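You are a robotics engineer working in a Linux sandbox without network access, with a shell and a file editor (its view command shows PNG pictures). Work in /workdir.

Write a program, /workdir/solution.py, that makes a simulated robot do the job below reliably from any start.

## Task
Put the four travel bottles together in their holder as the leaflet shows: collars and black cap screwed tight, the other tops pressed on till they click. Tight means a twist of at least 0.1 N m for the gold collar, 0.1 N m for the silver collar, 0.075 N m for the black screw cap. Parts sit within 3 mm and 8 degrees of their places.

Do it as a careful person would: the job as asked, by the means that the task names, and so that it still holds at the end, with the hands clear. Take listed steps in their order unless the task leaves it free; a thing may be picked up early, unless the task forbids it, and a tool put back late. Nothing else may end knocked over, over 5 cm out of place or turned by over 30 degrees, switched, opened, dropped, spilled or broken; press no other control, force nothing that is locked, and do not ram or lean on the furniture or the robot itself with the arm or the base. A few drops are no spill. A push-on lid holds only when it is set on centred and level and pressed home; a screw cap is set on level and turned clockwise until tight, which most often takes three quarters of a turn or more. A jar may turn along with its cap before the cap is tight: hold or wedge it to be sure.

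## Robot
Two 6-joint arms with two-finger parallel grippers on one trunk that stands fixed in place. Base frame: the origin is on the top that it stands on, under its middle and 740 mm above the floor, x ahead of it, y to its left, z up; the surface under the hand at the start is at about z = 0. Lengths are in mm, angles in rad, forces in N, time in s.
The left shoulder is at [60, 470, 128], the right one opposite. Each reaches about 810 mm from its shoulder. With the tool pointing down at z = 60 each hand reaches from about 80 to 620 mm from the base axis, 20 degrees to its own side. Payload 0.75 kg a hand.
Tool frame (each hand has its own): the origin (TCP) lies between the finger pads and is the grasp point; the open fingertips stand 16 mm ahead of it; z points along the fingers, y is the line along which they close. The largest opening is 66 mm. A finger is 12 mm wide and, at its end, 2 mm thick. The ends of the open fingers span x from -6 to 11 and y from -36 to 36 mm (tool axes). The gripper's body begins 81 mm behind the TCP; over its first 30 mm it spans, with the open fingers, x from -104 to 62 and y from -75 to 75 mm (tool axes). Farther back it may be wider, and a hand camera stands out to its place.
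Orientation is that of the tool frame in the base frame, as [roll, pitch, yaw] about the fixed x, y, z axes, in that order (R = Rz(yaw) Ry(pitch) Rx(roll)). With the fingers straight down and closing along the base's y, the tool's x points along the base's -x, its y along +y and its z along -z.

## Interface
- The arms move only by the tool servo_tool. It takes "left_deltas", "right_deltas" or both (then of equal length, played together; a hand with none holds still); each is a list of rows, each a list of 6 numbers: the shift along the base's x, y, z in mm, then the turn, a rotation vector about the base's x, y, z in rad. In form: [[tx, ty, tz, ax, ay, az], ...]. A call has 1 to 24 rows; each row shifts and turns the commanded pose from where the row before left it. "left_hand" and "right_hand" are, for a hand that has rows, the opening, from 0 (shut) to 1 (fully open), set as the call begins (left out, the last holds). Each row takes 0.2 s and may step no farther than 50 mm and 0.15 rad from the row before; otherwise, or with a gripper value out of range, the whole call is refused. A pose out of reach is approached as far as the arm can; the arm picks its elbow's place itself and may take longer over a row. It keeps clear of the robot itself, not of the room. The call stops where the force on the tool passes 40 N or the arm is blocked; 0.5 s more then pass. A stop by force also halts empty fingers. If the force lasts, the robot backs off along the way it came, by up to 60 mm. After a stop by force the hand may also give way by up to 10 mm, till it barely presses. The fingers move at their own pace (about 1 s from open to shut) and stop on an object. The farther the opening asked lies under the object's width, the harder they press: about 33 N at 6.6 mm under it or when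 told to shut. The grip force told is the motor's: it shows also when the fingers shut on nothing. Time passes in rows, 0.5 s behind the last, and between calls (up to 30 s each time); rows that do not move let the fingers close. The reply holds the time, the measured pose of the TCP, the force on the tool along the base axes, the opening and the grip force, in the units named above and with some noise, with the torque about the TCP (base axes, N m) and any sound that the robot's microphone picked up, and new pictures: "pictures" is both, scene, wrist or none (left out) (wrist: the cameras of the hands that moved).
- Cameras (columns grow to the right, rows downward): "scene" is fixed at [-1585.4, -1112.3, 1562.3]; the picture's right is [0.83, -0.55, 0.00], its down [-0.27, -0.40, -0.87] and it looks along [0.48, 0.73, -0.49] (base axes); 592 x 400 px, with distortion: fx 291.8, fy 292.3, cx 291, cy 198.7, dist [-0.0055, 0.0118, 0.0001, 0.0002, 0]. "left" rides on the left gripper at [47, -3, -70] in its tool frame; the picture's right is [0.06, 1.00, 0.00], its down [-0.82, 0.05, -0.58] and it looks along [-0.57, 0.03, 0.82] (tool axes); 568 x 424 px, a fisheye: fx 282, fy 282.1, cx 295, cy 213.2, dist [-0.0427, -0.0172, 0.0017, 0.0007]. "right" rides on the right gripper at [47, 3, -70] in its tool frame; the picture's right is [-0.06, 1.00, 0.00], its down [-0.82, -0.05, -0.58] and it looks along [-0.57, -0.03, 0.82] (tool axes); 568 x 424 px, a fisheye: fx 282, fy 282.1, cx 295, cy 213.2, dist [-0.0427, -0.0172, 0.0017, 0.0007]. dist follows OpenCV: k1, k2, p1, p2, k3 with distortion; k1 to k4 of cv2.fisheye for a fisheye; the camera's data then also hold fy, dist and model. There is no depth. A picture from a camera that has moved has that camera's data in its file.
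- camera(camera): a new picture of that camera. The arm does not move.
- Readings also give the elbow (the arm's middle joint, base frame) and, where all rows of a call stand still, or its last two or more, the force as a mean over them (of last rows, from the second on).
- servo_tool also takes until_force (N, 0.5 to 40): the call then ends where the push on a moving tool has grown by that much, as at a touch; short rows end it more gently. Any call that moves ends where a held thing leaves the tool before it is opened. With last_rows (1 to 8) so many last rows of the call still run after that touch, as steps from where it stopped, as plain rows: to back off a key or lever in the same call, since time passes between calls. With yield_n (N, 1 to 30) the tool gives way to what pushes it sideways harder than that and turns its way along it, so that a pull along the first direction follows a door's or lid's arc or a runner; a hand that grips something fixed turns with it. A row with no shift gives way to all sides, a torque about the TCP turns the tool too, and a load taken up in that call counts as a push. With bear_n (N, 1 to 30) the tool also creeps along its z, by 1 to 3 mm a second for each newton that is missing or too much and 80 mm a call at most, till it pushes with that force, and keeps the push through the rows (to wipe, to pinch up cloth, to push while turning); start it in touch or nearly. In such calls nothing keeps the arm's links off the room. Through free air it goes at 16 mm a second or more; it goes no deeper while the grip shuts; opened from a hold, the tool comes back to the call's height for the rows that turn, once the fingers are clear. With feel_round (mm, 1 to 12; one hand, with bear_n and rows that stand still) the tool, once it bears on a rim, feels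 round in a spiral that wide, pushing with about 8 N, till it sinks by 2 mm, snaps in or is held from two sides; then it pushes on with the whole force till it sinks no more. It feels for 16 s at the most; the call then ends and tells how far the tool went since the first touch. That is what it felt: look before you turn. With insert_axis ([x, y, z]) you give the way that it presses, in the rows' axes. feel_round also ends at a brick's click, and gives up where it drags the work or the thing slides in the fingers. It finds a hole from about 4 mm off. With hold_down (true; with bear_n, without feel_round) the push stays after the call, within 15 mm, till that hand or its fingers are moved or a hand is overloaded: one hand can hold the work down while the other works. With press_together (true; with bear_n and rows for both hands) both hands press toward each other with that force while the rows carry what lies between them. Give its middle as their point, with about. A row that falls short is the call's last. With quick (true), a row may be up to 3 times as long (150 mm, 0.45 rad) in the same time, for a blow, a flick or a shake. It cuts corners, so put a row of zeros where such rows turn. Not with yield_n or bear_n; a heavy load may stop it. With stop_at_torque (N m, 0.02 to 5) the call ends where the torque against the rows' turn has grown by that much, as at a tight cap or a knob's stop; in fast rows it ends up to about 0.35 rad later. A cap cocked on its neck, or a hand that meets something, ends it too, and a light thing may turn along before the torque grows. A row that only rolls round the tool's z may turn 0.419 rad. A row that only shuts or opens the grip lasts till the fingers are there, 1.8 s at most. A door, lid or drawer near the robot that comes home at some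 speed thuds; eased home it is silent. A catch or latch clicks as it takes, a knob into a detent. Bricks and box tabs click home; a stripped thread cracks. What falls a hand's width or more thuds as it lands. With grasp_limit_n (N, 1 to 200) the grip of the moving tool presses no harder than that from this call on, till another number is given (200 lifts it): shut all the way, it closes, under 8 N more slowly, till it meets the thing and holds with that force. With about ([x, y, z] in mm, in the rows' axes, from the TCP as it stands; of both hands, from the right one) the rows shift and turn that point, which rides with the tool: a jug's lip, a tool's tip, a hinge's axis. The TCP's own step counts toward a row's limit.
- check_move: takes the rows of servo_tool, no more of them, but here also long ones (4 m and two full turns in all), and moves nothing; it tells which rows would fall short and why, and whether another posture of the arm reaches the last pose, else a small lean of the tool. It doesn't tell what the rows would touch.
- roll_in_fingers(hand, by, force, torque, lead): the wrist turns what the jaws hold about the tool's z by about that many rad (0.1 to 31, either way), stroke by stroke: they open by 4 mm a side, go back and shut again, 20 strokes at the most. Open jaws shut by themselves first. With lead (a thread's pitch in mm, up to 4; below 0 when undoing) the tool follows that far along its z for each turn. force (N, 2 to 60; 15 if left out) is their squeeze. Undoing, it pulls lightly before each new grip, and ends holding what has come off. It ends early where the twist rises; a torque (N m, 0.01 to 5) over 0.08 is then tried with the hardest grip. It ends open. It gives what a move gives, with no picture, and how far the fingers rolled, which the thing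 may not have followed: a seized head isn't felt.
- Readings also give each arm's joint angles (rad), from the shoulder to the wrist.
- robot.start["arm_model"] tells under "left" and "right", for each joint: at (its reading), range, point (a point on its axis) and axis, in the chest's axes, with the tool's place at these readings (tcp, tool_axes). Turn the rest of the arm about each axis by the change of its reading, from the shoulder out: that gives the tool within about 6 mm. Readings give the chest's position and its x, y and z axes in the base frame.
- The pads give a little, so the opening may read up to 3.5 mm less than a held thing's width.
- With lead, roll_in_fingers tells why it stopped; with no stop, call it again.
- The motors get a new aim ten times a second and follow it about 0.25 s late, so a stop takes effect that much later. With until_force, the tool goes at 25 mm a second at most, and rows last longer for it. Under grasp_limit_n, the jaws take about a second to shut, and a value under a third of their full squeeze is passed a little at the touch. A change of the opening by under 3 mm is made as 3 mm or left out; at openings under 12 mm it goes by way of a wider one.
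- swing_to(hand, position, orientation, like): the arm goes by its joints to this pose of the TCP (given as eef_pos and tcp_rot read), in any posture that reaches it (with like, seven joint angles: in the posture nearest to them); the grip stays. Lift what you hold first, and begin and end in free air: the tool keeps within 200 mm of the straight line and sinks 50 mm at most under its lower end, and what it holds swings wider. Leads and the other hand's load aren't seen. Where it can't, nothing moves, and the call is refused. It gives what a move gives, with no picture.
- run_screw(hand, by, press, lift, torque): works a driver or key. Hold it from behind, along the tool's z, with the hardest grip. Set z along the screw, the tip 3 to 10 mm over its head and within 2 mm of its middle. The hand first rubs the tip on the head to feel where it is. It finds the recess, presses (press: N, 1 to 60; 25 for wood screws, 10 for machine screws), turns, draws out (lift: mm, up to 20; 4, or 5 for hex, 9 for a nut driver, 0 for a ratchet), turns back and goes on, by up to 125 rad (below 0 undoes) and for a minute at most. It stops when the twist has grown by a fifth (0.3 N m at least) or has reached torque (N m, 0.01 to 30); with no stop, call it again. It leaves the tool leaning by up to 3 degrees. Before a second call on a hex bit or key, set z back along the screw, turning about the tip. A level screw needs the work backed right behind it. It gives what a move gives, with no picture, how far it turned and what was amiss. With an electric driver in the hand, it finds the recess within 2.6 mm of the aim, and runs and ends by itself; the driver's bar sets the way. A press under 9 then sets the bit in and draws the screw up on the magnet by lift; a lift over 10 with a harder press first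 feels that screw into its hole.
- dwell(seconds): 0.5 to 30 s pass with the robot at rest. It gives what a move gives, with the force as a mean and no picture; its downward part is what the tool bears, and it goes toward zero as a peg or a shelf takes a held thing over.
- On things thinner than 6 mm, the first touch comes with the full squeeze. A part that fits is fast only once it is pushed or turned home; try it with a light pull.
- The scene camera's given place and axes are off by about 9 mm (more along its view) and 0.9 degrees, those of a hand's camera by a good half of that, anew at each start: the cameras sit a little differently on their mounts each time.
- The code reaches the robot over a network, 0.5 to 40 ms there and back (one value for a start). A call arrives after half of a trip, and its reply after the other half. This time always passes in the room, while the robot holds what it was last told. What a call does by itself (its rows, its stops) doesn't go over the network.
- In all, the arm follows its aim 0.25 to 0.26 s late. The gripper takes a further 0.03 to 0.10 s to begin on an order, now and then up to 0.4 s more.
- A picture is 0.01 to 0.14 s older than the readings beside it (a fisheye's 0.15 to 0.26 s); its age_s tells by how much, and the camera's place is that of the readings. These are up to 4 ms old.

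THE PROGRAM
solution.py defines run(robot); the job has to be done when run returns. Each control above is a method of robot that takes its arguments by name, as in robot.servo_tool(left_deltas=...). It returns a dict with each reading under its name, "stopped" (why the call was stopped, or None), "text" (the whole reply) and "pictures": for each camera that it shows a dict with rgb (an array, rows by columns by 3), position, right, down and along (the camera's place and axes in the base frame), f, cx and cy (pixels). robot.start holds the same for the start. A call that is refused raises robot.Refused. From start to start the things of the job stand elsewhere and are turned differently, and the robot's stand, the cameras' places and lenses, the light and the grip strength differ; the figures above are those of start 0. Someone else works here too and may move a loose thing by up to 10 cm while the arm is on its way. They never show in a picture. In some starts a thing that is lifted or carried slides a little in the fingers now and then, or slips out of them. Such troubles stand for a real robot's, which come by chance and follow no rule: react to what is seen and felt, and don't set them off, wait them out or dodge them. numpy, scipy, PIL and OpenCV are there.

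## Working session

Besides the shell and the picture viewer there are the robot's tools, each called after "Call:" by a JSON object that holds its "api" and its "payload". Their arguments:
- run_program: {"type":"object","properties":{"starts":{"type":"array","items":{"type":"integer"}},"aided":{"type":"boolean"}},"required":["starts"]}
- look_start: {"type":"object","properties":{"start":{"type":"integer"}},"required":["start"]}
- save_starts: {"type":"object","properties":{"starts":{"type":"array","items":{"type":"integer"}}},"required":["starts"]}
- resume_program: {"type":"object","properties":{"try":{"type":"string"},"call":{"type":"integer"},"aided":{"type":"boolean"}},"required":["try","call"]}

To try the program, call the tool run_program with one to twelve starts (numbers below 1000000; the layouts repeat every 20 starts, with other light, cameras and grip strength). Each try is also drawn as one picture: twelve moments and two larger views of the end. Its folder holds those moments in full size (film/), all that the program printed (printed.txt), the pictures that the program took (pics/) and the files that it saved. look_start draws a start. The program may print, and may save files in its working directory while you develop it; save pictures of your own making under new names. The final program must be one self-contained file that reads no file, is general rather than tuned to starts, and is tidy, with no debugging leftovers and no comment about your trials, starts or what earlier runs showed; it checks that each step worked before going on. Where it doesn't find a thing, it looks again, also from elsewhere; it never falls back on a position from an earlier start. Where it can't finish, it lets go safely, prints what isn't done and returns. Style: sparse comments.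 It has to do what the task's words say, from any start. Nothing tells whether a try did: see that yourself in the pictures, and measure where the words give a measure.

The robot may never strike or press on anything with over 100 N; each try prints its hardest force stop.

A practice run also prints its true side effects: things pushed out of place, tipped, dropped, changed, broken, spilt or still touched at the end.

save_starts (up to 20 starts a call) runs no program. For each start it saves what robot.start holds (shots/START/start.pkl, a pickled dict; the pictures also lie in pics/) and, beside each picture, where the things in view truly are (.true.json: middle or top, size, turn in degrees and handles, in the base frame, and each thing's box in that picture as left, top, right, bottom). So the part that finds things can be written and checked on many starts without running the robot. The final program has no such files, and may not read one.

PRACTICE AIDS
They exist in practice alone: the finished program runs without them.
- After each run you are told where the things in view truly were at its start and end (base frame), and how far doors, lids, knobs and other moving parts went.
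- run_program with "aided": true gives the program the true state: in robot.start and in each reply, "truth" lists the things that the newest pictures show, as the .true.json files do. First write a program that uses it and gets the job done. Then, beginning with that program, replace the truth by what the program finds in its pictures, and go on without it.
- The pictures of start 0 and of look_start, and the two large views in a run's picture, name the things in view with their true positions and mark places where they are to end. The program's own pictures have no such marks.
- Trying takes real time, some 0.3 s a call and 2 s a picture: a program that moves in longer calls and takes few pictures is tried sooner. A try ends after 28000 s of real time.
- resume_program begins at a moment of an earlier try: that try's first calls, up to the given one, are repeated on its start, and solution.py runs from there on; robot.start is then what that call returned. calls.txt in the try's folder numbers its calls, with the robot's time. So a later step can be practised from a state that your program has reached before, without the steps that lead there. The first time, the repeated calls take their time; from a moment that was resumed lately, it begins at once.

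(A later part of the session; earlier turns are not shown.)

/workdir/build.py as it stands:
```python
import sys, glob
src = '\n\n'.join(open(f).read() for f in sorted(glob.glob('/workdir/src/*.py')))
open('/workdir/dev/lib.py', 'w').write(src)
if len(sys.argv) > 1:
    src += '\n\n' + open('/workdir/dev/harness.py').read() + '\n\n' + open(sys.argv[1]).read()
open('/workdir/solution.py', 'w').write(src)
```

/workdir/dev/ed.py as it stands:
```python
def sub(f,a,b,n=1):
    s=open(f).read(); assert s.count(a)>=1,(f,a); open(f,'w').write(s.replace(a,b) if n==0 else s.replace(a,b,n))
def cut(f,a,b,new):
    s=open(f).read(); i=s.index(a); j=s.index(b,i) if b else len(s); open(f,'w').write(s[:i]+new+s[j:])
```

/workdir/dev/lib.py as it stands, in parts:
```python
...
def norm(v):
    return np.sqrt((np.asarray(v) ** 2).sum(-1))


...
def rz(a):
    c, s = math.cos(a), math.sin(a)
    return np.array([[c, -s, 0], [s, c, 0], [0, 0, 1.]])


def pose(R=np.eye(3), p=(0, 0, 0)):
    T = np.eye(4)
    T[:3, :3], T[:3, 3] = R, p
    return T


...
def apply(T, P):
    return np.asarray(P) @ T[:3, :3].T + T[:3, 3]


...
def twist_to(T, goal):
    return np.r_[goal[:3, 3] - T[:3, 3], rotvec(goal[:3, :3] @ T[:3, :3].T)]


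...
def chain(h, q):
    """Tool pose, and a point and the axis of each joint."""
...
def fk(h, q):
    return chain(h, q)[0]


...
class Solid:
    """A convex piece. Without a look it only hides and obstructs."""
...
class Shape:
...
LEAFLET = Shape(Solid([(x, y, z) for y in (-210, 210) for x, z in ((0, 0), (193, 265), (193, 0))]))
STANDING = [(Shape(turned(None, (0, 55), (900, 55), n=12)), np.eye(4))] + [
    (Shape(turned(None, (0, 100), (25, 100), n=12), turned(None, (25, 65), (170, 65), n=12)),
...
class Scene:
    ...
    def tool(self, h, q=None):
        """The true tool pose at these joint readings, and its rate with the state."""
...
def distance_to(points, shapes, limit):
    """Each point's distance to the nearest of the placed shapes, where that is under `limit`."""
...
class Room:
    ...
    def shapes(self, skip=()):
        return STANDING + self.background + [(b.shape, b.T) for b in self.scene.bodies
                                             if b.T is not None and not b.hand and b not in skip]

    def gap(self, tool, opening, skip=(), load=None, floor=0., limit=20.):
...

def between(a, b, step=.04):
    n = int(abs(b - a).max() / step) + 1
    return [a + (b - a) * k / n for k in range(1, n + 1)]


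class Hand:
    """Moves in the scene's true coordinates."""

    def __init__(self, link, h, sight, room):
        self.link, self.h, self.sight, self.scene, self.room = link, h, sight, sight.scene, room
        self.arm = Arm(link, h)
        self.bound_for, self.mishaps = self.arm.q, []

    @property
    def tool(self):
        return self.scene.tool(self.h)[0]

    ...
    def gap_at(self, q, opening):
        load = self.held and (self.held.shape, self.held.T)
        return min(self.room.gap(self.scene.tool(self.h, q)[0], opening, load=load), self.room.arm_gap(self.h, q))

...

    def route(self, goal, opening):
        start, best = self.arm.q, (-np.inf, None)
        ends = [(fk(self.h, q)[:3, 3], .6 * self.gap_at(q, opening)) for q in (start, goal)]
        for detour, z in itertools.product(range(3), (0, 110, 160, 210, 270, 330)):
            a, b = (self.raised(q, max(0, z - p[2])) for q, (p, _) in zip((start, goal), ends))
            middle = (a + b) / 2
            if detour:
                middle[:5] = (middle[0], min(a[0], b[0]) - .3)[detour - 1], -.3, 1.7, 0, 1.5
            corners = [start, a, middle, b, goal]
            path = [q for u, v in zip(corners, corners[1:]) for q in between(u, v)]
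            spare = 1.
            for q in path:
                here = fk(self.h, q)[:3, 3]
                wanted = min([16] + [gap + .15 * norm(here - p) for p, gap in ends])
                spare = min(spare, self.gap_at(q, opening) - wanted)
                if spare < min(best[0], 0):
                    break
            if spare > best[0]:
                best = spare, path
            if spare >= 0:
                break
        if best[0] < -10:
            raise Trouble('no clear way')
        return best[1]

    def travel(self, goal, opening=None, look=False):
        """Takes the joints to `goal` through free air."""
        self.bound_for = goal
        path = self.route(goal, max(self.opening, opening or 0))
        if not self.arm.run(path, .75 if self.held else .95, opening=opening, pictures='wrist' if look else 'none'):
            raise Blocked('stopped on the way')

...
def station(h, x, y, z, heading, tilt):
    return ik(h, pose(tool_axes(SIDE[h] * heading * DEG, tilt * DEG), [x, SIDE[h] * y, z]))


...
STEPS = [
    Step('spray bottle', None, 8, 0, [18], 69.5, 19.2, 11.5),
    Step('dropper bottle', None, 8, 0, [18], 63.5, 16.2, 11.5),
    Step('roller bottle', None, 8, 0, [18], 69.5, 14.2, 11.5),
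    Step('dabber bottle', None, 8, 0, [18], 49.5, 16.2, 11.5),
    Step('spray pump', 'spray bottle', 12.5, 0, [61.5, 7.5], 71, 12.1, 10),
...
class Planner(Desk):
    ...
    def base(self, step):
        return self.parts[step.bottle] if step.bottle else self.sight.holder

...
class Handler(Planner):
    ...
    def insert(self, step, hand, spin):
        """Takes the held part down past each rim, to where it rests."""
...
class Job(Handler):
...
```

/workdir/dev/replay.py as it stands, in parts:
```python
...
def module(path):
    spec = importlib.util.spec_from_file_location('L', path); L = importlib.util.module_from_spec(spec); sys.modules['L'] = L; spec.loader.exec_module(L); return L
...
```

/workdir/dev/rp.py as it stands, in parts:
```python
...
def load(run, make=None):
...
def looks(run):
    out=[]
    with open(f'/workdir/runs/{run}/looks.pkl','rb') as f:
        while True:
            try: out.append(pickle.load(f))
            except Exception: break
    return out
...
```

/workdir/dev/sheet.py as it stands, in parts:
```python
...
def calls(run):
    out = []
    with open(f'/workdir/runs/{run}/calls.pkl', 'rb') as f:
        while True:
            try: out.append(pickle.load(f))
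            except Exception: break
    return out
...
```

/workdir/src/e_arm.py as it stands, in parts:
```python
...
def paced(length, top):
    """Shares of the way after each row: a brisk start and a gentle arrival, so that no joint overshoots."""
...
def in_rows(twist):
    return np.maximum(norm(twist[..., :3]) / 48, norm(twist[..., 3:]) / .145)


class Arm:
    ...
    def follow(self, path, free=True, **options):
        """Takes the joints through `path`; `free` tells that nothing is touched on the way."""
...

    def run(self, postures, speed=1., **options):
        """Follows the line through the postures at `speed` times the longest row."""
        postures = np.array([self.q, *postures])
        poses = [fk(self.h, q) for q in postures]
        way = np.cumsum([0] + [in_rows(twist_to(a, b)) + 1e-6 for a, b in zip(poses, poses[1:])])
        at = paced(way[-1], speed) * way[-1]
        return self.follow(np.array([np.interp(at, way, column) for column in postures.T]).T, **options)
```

View /workdir/runs/034_start180/film.png

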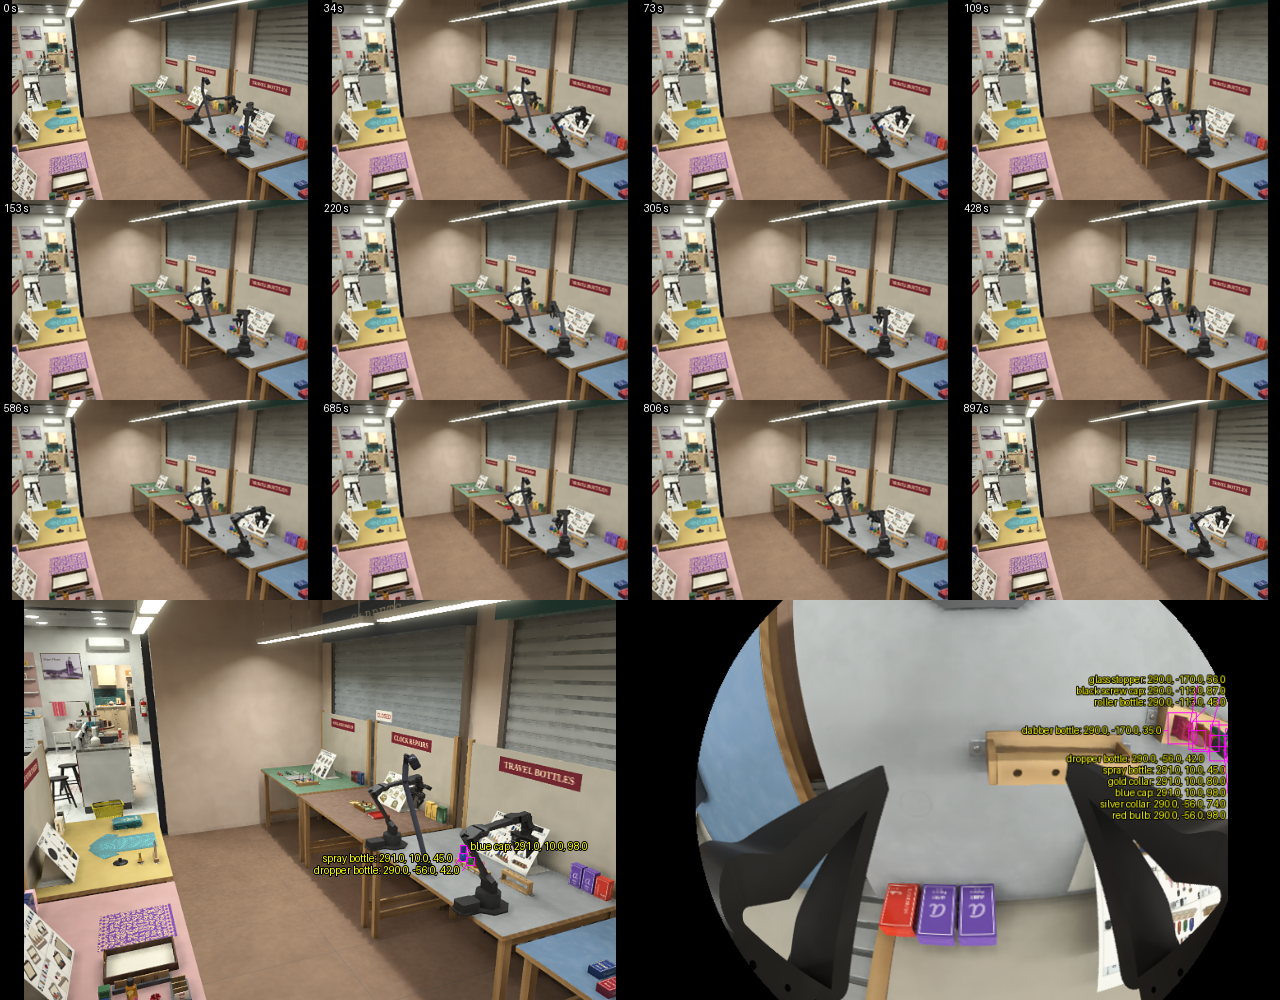

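```bash
cd /workdir && cat > /tmp/lf.py <<'E'
import sys,glob,pickle,re; sys.path.insert(0,'/workdir/dev')
from replay import *
L=module('/workdir/dev/lib.py')
truth={0:(599,-80,-90,290,-80),3:(587,50,-95,290,70),6:(518,14,-86,240,-80),7:(575,5,-83,290,-30),10:(549,70,-90,240,70),11:(602,22,-91,290,20),12:(549,-80,-90,240,-80),13:(563,3,-92,290,20),16:(605,-50,-91,290,-130),18:(496,-9,-87,190,-30),19:(556,-71,-90,240,20),1:(604,-15,-89,290,70)}
def notes(run):
    N=[]; f=open(f'/workdir/runs/{run}/looks.pkl','rb')
    while True:
        try: N.append(pickle.load(f))
        except Exception: return N
for d in sorted(glob.glob('/workdir/runs/03[1-4]_*'),key=lambda d:int(d.split('start')[1])%20):
    run=d.split('/')[-1]; k=int(run.split('start')[1])%20
    if k not in truth: continue
    N=notes(run); n=[n for n in N if n[0]<=32][-1]; H,_,T=[b[0] for b in n[5][:3]]
    if T is None: print(run,'none'); continue
    m=L.apply(T,[96.5,0,0])[:2]-H[:2,3]; t=truth[k]
    yh=np.degrees(np.arctan2(H[1,0],H[0,0])); m=L.rz(-np.radians(yh))[:2,:2]@m
    print(run,'err',(m-(np.array(t[:2])-t[3:])).round(0),'yaw err %.1f'%(np.degrees(np.arctan2(T[1,0],T[0,0]))-yh-(t[2]+90)))
E
python /tmp/lf.py; cat src/d_search.py; grep -B3 -A1 "MOVED 102 bottle" runs/031_start101/out.txt | grep -v unseen | cut -c1-160
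```

```text
033_start160 err [2. 1.] yaw err -0.3
034_start180 err [ 5. -2.] yaw err -0.5
032_start140 err [4. 3.] yaw err -0.2
031_start121 err [3. 3.] yaw err -0.4
031_start101 err [5. 9.] yaw err 1.8
033_start161 err [ 3. -2.] yaw err -0.3
032_start141 err [2. 4.] yaw err -0.3
034_start183 err [4. 1.] yaw err 0.8
032_start143 err [ 3. -1.] yaw err 0.8
033_start163 err [ 3. -4.] yaw err 0.8
034_start186 err [ 5. -3.] yaw err 0.6
032_start146 err [ 2. -3.] yaw err 0.4
033_start166 err [2. 2.] yaw err 0.5
031_start106 err [  5. -10.] yaw err 0.6
034_start206 err [ 3. -1.] yaw err 0.5
031_start107 err [4. 6.] yaw err 0.8
034_start187 err [3. 5.] yaw err 0.9
031_start127 err [4. 4.] yaw err 0.8
031_start90 err [ 0. -3.] yaw err -0.1
034_start190 err [ 2. -4.] yaw err 0.0
031_start91 err [5. 2.] yaw err 1.0
034_start191 err [ 4. -3.] yaw err 0.9
034_start192 err [3. 3.] yaw err -0.1
031_start92 err [1. 2.] yaw err -0.2
031_start93 err [4. 2.] yaw err -0.4
034_start193 err [ 4. -2.] yaw err -0.4
034_start196 err [4. 2.] yaw err 0.2
034_start198 err [1. 3.] yaw err 0.8
031_start99 err [1. 1.] yaw err 0.2
034_start199 err [2. 3.] yaw err 0.2
031_start119 err [2. 1.] yaw err 0.1
# ---------------------------------------------------------------- finding things

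CELL = 3.
GRID = np.dstack(np.meshgrid(np.arange(-45, 720, CELL), np.arange(-600, 600, CELL), indexing='ij')).astype(np.float32)


def main_look(shape):
    return LOOK_NAMES[int(np.median(shape.edges[:, 14]))]


class Search:
    """Lays the views over one another on a level plane, leaving out what known things cover."""

    def __init__(self, scene, views):
        self.scene, self.views = scene, views
        self.cameras = [scene.camera(view)[0] for view in views]
        self.rays = {view.h: view.lens.rays(3) for view in views}
        self.free = []
        for view, camera in zip(views, self.cameras):
            self.free.append(np.ones(self.rays[view.h].shape[:2], np.uint8))
            for shape, T in scene.others(view) + [(shape, inv(camera) @ T) for shape, T in STANDING]:
                self.cover(len(self.free) - 1, shape, T)

    def cover(self, i, shape, T):
        rays = self.rays[self.views[i].h]
        self.free[i] &= np.isinf(crossings(shape, T, rays.reshape(-1, 3), 3.)).reshape(rays.shape[:2])

    def exclude(self, body):
        for i, camera in enumerate(self.cameras):
            self.cover(i, body.shape, inv(camera) @ body.T)

    def layers(self, z):
        for view, camera, free in zip(self.views, self.cameras, self.free):
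            into = inv(camera).astype(np.float32)
            P = GRID @ into[:3, :2].T + (into[:3, 2] * np.float32(z) + into[:3, 3])
            uv = view.lens.project(P)
            weight = view.lens.shows(uv) * sample(free, uv / 3, cv2.INTER_NEAREST) * (norm(P) / 300) ** -3
            yield to_hsv(sample(view.rgb, uv) / view.grey), weight

    def evidence(self, z, look, rule=None):
        """How much each cell looks like `look`, and how well it is seen."""
        total, seen = 0, 0
        for hsv, weight in self.layers(z):
            like = likeness(hsv, LOOKS[look])
            if rule:
                like = like * rule(hsv[..., 2], like * weight)
            total, seen = total + like * weight, seen + weight
        return total / (seen + .02), seen / (seen + .05)

    def fixture(self, body, scales=(1.,)):
        """The best match of the body's plan view: score, pose, scale."""
        z, look, rectangles = PLANS[body.name]
        like, seen = self.evidence(z, look, brightest if look == 'wood' else lambda v, _: ramp(v, 1.05, 1.2))
        field, best = ((2 * like - 1) * seen).astype(np.float32), (-np.inf,)
        x, y = np.meshgrid(np.arange(-70, 71, CELL), np.arange(-240, 241, CELL), indexing='ij')
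        for yaw in np.arange(-10, 11, 2) * DEG:
            for scale in scales:
                u, v = (x * math.cos(yaw) + y * math.sin(yaw)) / scale, (y * math.cos(yaw) - x * math.sin(yaw)) / scale
                plan = np.zeros(x.shape, np.float32)
                for cx, cy, hx, hy, weight in rectangles:
                    plan[(abs(u - cx) < hx) & (abs(v - cy) < hy)] = weight
                score = cv2.filter2D(field, -1, plan / abs(plan).sum(), borderType=cv2.BORDER_CONSTANT)
                if score.max() > best[0]:
                    spot = GRID[np.unravel_index(score.argmax(), score.shape)]
                    best = score.max(), pose(rz(yaw), [*spot, 0]), scale
        return best

    def spots(self, part, z, size):
        """Places that look like the part, the likeliest first."""
        look = main_look(part.shape)
        rules = {'white': lambda v, _: ramp(against_ground(v), 1.03, 1.12),
                 'silver': lambda v, _: ramp(abs(against_ground(v) - 1), .1, .25)}
        like = self.evidence(z, look, rules.get(look))[0].astype(np.float32)
        near, far = (cv2.GaussianBlur(like, (0, 0), k * size / CELL) for k in (.3, 1.))
        score = near - far
        peaks = np.argwhere((score == cv2.dilate(score, np.ones((7, 7)))) & (score > .06))
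        return sorted(((score[i, j], GRID[i, j]) for i, j in peaks), key=lambda p: -p[0])


def brightest(v, weight):
    strong = weight > .1 * weight.max()
    return ramp(v / np.percentile(v[strong], 80), .65, .8) if strong.any() else 0


def against_ground(v):
    return v * 128 / np.maximum(cv2.medianBlur(np.clip(v * 128, 0, 255).astype(np.uint8), 19), 1)
[79 191s] spray pump take left -45 [348 -159 z9 tilt0] (350 -153 z8 yaw-90 tilt0)
[98 230s]   left  [0.2 0.4 1. ] (290 162 z20 yaw45 tilt0) (290 160 z8 yaw0 tilt0)
[98 230s] pipette take right -60 [509 -198 z8 tilt90] (350 -198 z12 yaw-90 tilt0)
   MOVED 102 bottle leaflet [604.0, -15.0, 133.0] [609.0, -13.0, 133.0] -89.0 -87.0 0
[105 248s] TROUBLE Trouble('missed') F[ 1  1 -7] M[ 0.08 -0.18  0.04] op 16.0 0N
```

```bash
cd /workdir && cat > dev/lk.py <<'E'
"""at_look(L, run, call, k): a Job from the noted scene alone (no calls.pkl)"""
import sys, pickle; sys.path.insert(0,'/workdir/dev')
from replay import *
import functools
@functools.lru_cache(4)
def notes(run):
    N=[]; f=open(f'/workdir/runs/{run}/looks.pkl','rb')
    while True:
        try: N.append(pickle.load(f))
        except Exception: return N
class Still:
    class Refused(Exception): pass
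    def __init__(s): s.start=dict(pickle.load(open('/workdir/shots/0/start.pkl','rb')))
def at_look(L,run,i,k):
    job=L.Job(Still()); n=[n for n in notes(run) if n[0]<=i][-1]; sc=job.scene
    sc.x,sc.seen_from=n[3].copy(),dict(n[4])
    for b,(T,h) in zip(sc.bodies,n[5]): b.T,b.hand=T,h
    for h in L.HANDS: job.link.reply[h+'_joint angles']=np.insert(n[4][h],2,0)
    job.active=n[1]; job.room.background=[(L.BACKGROUND,L.pose(p=job.sight.holder.T[:3,3]))]
    for j,st in enumerate(L.STEPS):
        p=job.parts[st.name]; p.on=job.base(st) if j<k else job.sight.rack if st.name in L.HANGS and p.T is not None and p.T[2,2]>.9 else None
    job.due=L.STEPS[k]; job.call=n[0]
    return job
E
cat > /tmp/lf2.py <<'E'
import sys; sys.path.insert(0,'/workdir/dev')
from lk import *
L=module('/workdir/dev/lib.py')
run='034_start180'
print([(n[0],n[1],n[2]) for n in notes(run) if 22<n[0]<32])
a=at_look(L,run,28,0); b=at_look(L,run,29,0)
hand=a.hands['right']
def trace(path):
    for q in path[::2]:
        T=a.scene.tool('right',q)[0]; sh=[(L.LEAFLET,a.sight.leaflet.T)]
        f=L.FINGER_POINTS+[0,33,0]; f=np.vstack([f,f*[1,-1,1]])
        J=L.chain('right',q)[1]; pts=J[2]+np.linspace(0,1,9)[:,None]*(J[3]-J[2])
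        print(T[:3,3].round(),T[:3,2].round(2),'fingers %.0f wrist %.0f forearm %.0f  all %.0f'%(L.distance_to(L.apply(T,f),sh,200).min(),L.distance_to(L.apply(T,L.WRIST_POINTS),sh,200).min(),L.distance_to(pts,sh,200).min(),hand.gap_at(q,66)))
q28=hand.arm.q
trace(hand.route(b.hands['right'].arm.q,66))
print()
a.link.reply['right_joint angles']=np.insert(L.station('right',*L.PARKED),2,0)
trace(hand.route(q28,66))
E
python build.py dev/m_job.py; python /tmp/lf2.py
```

```text
[(23, 'left', ''), (24, 'left', ''), (25, 'left', ''), (26, 'left', ''), (28, 'right', ''), (29, 'right', 'spray bottle'), (30, 'right', 'spray bottle')]
[ 543. -347.  102.] [-0.08  0.   -1.  ] fingers 22 wrist 37 forearm 132  all 20
[ 544. -347.  126.] [-0.08  0.   -1.  ] fingers 31 wrist 37 forearm 146  all 20
[ 543. -347.  150.] [-0.08  0.   -1.  ] fingers 46 wrist 37 forearm 161  all 20
[ 542. -328.  161.] [-0.06  0.   -1.  ] fingers 54 wrist 23 forearm 171  all 17
[ 540. -290.  160.] [-0.03  0.01 -1.  ] fingers 50 wrist 26 forearm 178  all 20
[ 535. -252.  160.] [ 0.01  0.01 -1.  ] fingers 51 wrist 33 forearm 188  all 20
[ 527. -213.  160.] [ 0.04  0.03 -1.  ] fingers 54 wrist 45 forearm 199  all 20
[ 515. -175.  160.] [ 0.08  0.05 -1.  ] fingers 61 wrist 59 forearm 200  all 20
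[ 500. -136.  160.] [ 0.11  0.07 -0.99] fingers 71 wrist 77 forearm 200  all 20
[482. -99. 161.] [ 0.13  0.1  -0.99] fingers 84 wrist 99 forearm 200  all 20
[461. -62. 162.] [ 0.15  0.14 -0.98] fingers 100 wrist 123 forearm 200  all 20
[436. -27. 163.] [ 0.17  0.17 -0.97] fingers 119 wrist 151 forearm 200  all 20
[423.  -9. 154.] [ 0.18  0.19 -0.97] fingers 123 wrist 159 forearm 200  all 20
[423.  -8. 133.] [ 0.18  0.19 -0.97] fingers 111 wrist 147 forearm 200  all 20
[423.  -9. 112.] [ 0.18  0.19 -0.97] fingers 99 wrist 135 forearm 200  all 20

[ 255. -474.  264.] [ 0.01 -0.02 -1.  ] fingers 200 wrist 200 forearm 200  all 20
[ 277. -471.  264.] [ 0.01 -0.02 -1.  ] fingers 200 wrist 200 forearm 200  all 20
[ 299. -466.  263.] [ 0.   -0.01 -1.  ] fingers 200 wrist 200 forearm 200  all 20
[ 321. -461.  260.] [-0.01 -0.01 -1.  ] fingers 200 wrist 200 forearm 200  all 20
[ 343. -456.  255.] [-0.01 -0.01 -1.  ] fingers 200 wrist 200 forearm 200  all 20
[ 366. -449.  248.] [-0.02 -0.01 -1.  ] fingers 200 wrist 200 forearm 200  all 20
[ 387. -442.  240.] [-0.02 -0.   -1.  ] fingers 200 wrist 198 forearm 200  all 20
[ 409. -433.  230.] [-0.03 -0.   -1.  ] fingers 200 wrist 174 forearm 200  all 20
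[ 429. -425.  218.] [-0.04 -0.   -1.  ] fingers 177 wrist 150 forearm 200  all 20
[ 449. -415.  204.] [-0.04  0.   -1.  ] fingers 154 wrist 126 forearm 200  all 20
[ 468. -405.  189.] [-0.05  0.   -1.  ] fingers 130 wrist 101 forearm 200  all 20
[ 485. -394.  172.] [-0.06  0.   -1.  ] fingers 106 wrist 83 forearm 200  all 20
[ 502. -383.  154.] [-0.06  0.   -1.  ] fingers 81 wrist 72 forearm 200  all 20
[ 517. -371.  134.] [-0.07  0.   -1.  ] fingers 58 wrist 61 forearm 175  all 20
[ 530. -360.  112.] [-0.08  0.   -1.  ] fingers 38 wrist 49 forearm 151  all 20
[ 542. -347.   90.] [-0.08  0.   -1.  ] fingers 19 wrist 38 forearm 126  all 19
```

```bash
cd /workdir && grep -n "between(" src/*.py | cut -c1-120; cp dev/lib.py /tmp/lib_old.py; python - <<'E'
import sys; sys.path.insert(0,'dev')
from ed import *
cut('src/g_hand.py',"def between(a, b","class Hand:",'''def through(postures, step=.04):
    """Closely spaced postures on the line through the given ones."""
    return [q for a, b in zip(postures, postures[1:]) for q in np.linspace(a, b, int(abs(b - a).max() / step) + 2)[1:]]


''')
sub('src/g_hand.py','''    def route(self, goal, opening):
''','''    def route(self, goal, opening):
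        """The posture after each row on the lowest way that keeps clear, even with its corners cut."""
''')
cut('src/g_hand.py',"            corners = [start, a, middle, b, goal]","                here = fk(",'''            path = self.arm.paced_along(through([start, a, middle, b, goal]), .75 if self.held else .95)
            spare = 1.
            for q in through([start, *(path[1:] + path[:-1]) / 2, goal]):
''')
sub('src/g_hand.py',"if not self.arm.run(path, .75 if self.held else .95, opening=opening,","if not self.arm.follow(path, opening=opening,")
cut('src/e_arm.py',"    def run(self, postures, speed=1.","",'''    def paced_along(self, postures, speed):
        """The posture after each row on the line through the postures, at `speed` times the longest row."""
        postures = np.array([self.q, *postures])
        poses = [fk(self.h, q) for q in postures]
        way = np.cumsum([0] + [in_rows(twist_to(a, b)) + 1e-6 for a, b in zip(poses, poses[1:])])
        at = paced(way[-1], speed) * way[-1]
        return np.array([np.interp(at, way, column) for column in postures.T]).T

    def run(self, postures, speed, **options):
        return self.follow(self.paced_along(postures, speed), **options)
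''')
sub('src/b_things.py',"STANDING = [","""LEAFLET_BERTH = Shape(Solid([(x, y, z) for y in (-222, 222) for x, z in ((36, 60), (188, 275), (200, 275), (200, 60))]))
STANDING = [""")
sub('src/f_room.py','''        return STANDING + self.background + [(b.shape, b.T) for b in self.scene.bodies
                                             if b.T is not None and not b.hand and b not in skip]
''','''        things = [(b.shape, b.T) for b in self.scene.bodies if b.T is not None and not b.hand and b not in skip]
        return STANDING + self.background + things + [(LEAFLET_BERTH, T) for shape, T in things if shape is LEAFLET]
''')
E
python build.py dev/m_job.py
cat > /tmp/rt.py <<'E'
import sys,glob,time; sys.path.insert(0,'/workdir/dev')
from lk import *
A=module('/tmp/lib_old.py'); B=module('/workdir/dev/lib.py')
def worst(L,job,hand,rows):
    pts=B.through([hand.arm.q,*(rows[1:]+rows[:-1])/2,rows[-1]]); e=[L.fk(hand.h,q)[:3,3] for q in (pts[0],pts[-1])]
    return min([20]+[hand.gap_at(q,40) for q in pts if min(L.norm(L.fk(hand.h,q)[:3,3]-p) for p in e)>25])
out=[]; ta=tb=0
for d in sorted(glob.glob('/workdir/runs/034_*')):
    run=d.split('/')[-1]; N=notes(run)
    for n,m in zip(N,N[1:]):
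        h=m[1]
        if n[0]<27 or n[1]!=h or A.norm(n[4][h]-m[4][h])<.5 or [x[1] for x in n[5]]!=[x[1] for x in m[5]]: continue
        ja,jb=at_look(A,run,n[0],0),at_look(B,run,n[0],0); r=[]
        for j in (ja,jb): j.link.reply[h+'_opening']=40
        ha,hb=ja.hands[h],jb.hands[h]
        try:
            t=time.time(); pa=ha.route(m[4][h],40); ta+=time.time()-t; pa=hb.arm.paced_along(pa,.95); wa=worst(A,ja,ha,pa)
        except A.Trouble: pa=[]; wa=-99
        try:
            t=time.time(); pb=hb.route(m[4][h],40); tb+=time.time()-t; wb=worst(A,ja,ha,pb)
        except B.Trouble: pb=[]; wb=-99
        out.append((wa,wb,len(pa),len(pb)))
        if min(wa,wb)<6: print(run,n[0],m[0],'old %.0f new %.0f rows %d %d'%out[-1])
o=np.array(out); print(len(o),np.percentile(o[:,:2],[1,5,25],axis=0).round(1).tolist(),o[:,2:].mean(0),ta,tb)
E
time python /tmp/rt.py
```

```text
src/g_hand.py:6:def between(a, b, step=.04):
src/g_hand.py:58:            path = [q for u, v in zip(corners, corners[1:]) for q in between(u, v)]
034_start198 478 479 old 5 new 5 rows 16 16
410 [[10.7, 11.7], [17.0, 17.1], [20.0, 20.0]] [23.14 23.18] 33.62631106376648 43.71184825897217
real	1m36.269s
user	1m35.761s
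sys	0m0.258s
```

```bash
cd /workdir && ls && ls runs | tail -5 && wc -l src/*.py solution.py && cat build.py && cat dev/ov.sh
```

```text
build.py
dev
pics
runs
shots
solution.py
src
start0
034_start193
034_start196
034_start198
034_start199
034_start206
   155 src/a_geo.py
   106 src/b_shapes.py
    66 src/b_things.py
   201 src/c_view.py
   197 src/d_scene.py
    86 src/d_search.py
   223 src/d_sight.py
   157 src/e_arm.py
    65 src/f_room.py
   142 src/g_hand.py
    71 src/h_desk.py
   192 src/i_plan.py
   225 src/j_handle.py
   271 src/k_job.py
  2294 solution.py
  4451 total
import sys, glob
src = '\n\n'.join(open(f).read() for f in sorted(glob.glob('/workdir/src/*.py')))
open('/workdir/dev/lib.py', 'w').write(src)
if len(sys.argv) > 1:
    src += '\n\n' + open('/workdir/dev/harness.py').read() + '\n\n' + open(sys.argv[1]).read()
open('/workdir/solution.py', 'w').write(src)
for d in runs/$1_*; do echo "== $d $(tail -2 $d/out.txt | tr '\n' ' ' | cut -c1-100)"; grep -E "TROUBLE|FAILED|STOP|MOVED|straighten|found|restock|STALE|STOCK|tug|Error|Stopped|INJECT|thud|crack" $d/out.txt | grep -v perfume | sed -E 's/ M\[[^]]*\]//; s/ [0-9]+s\]/]/; s/ +/ /g' | cut -c1-150 | head -${2:-14}; done
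```

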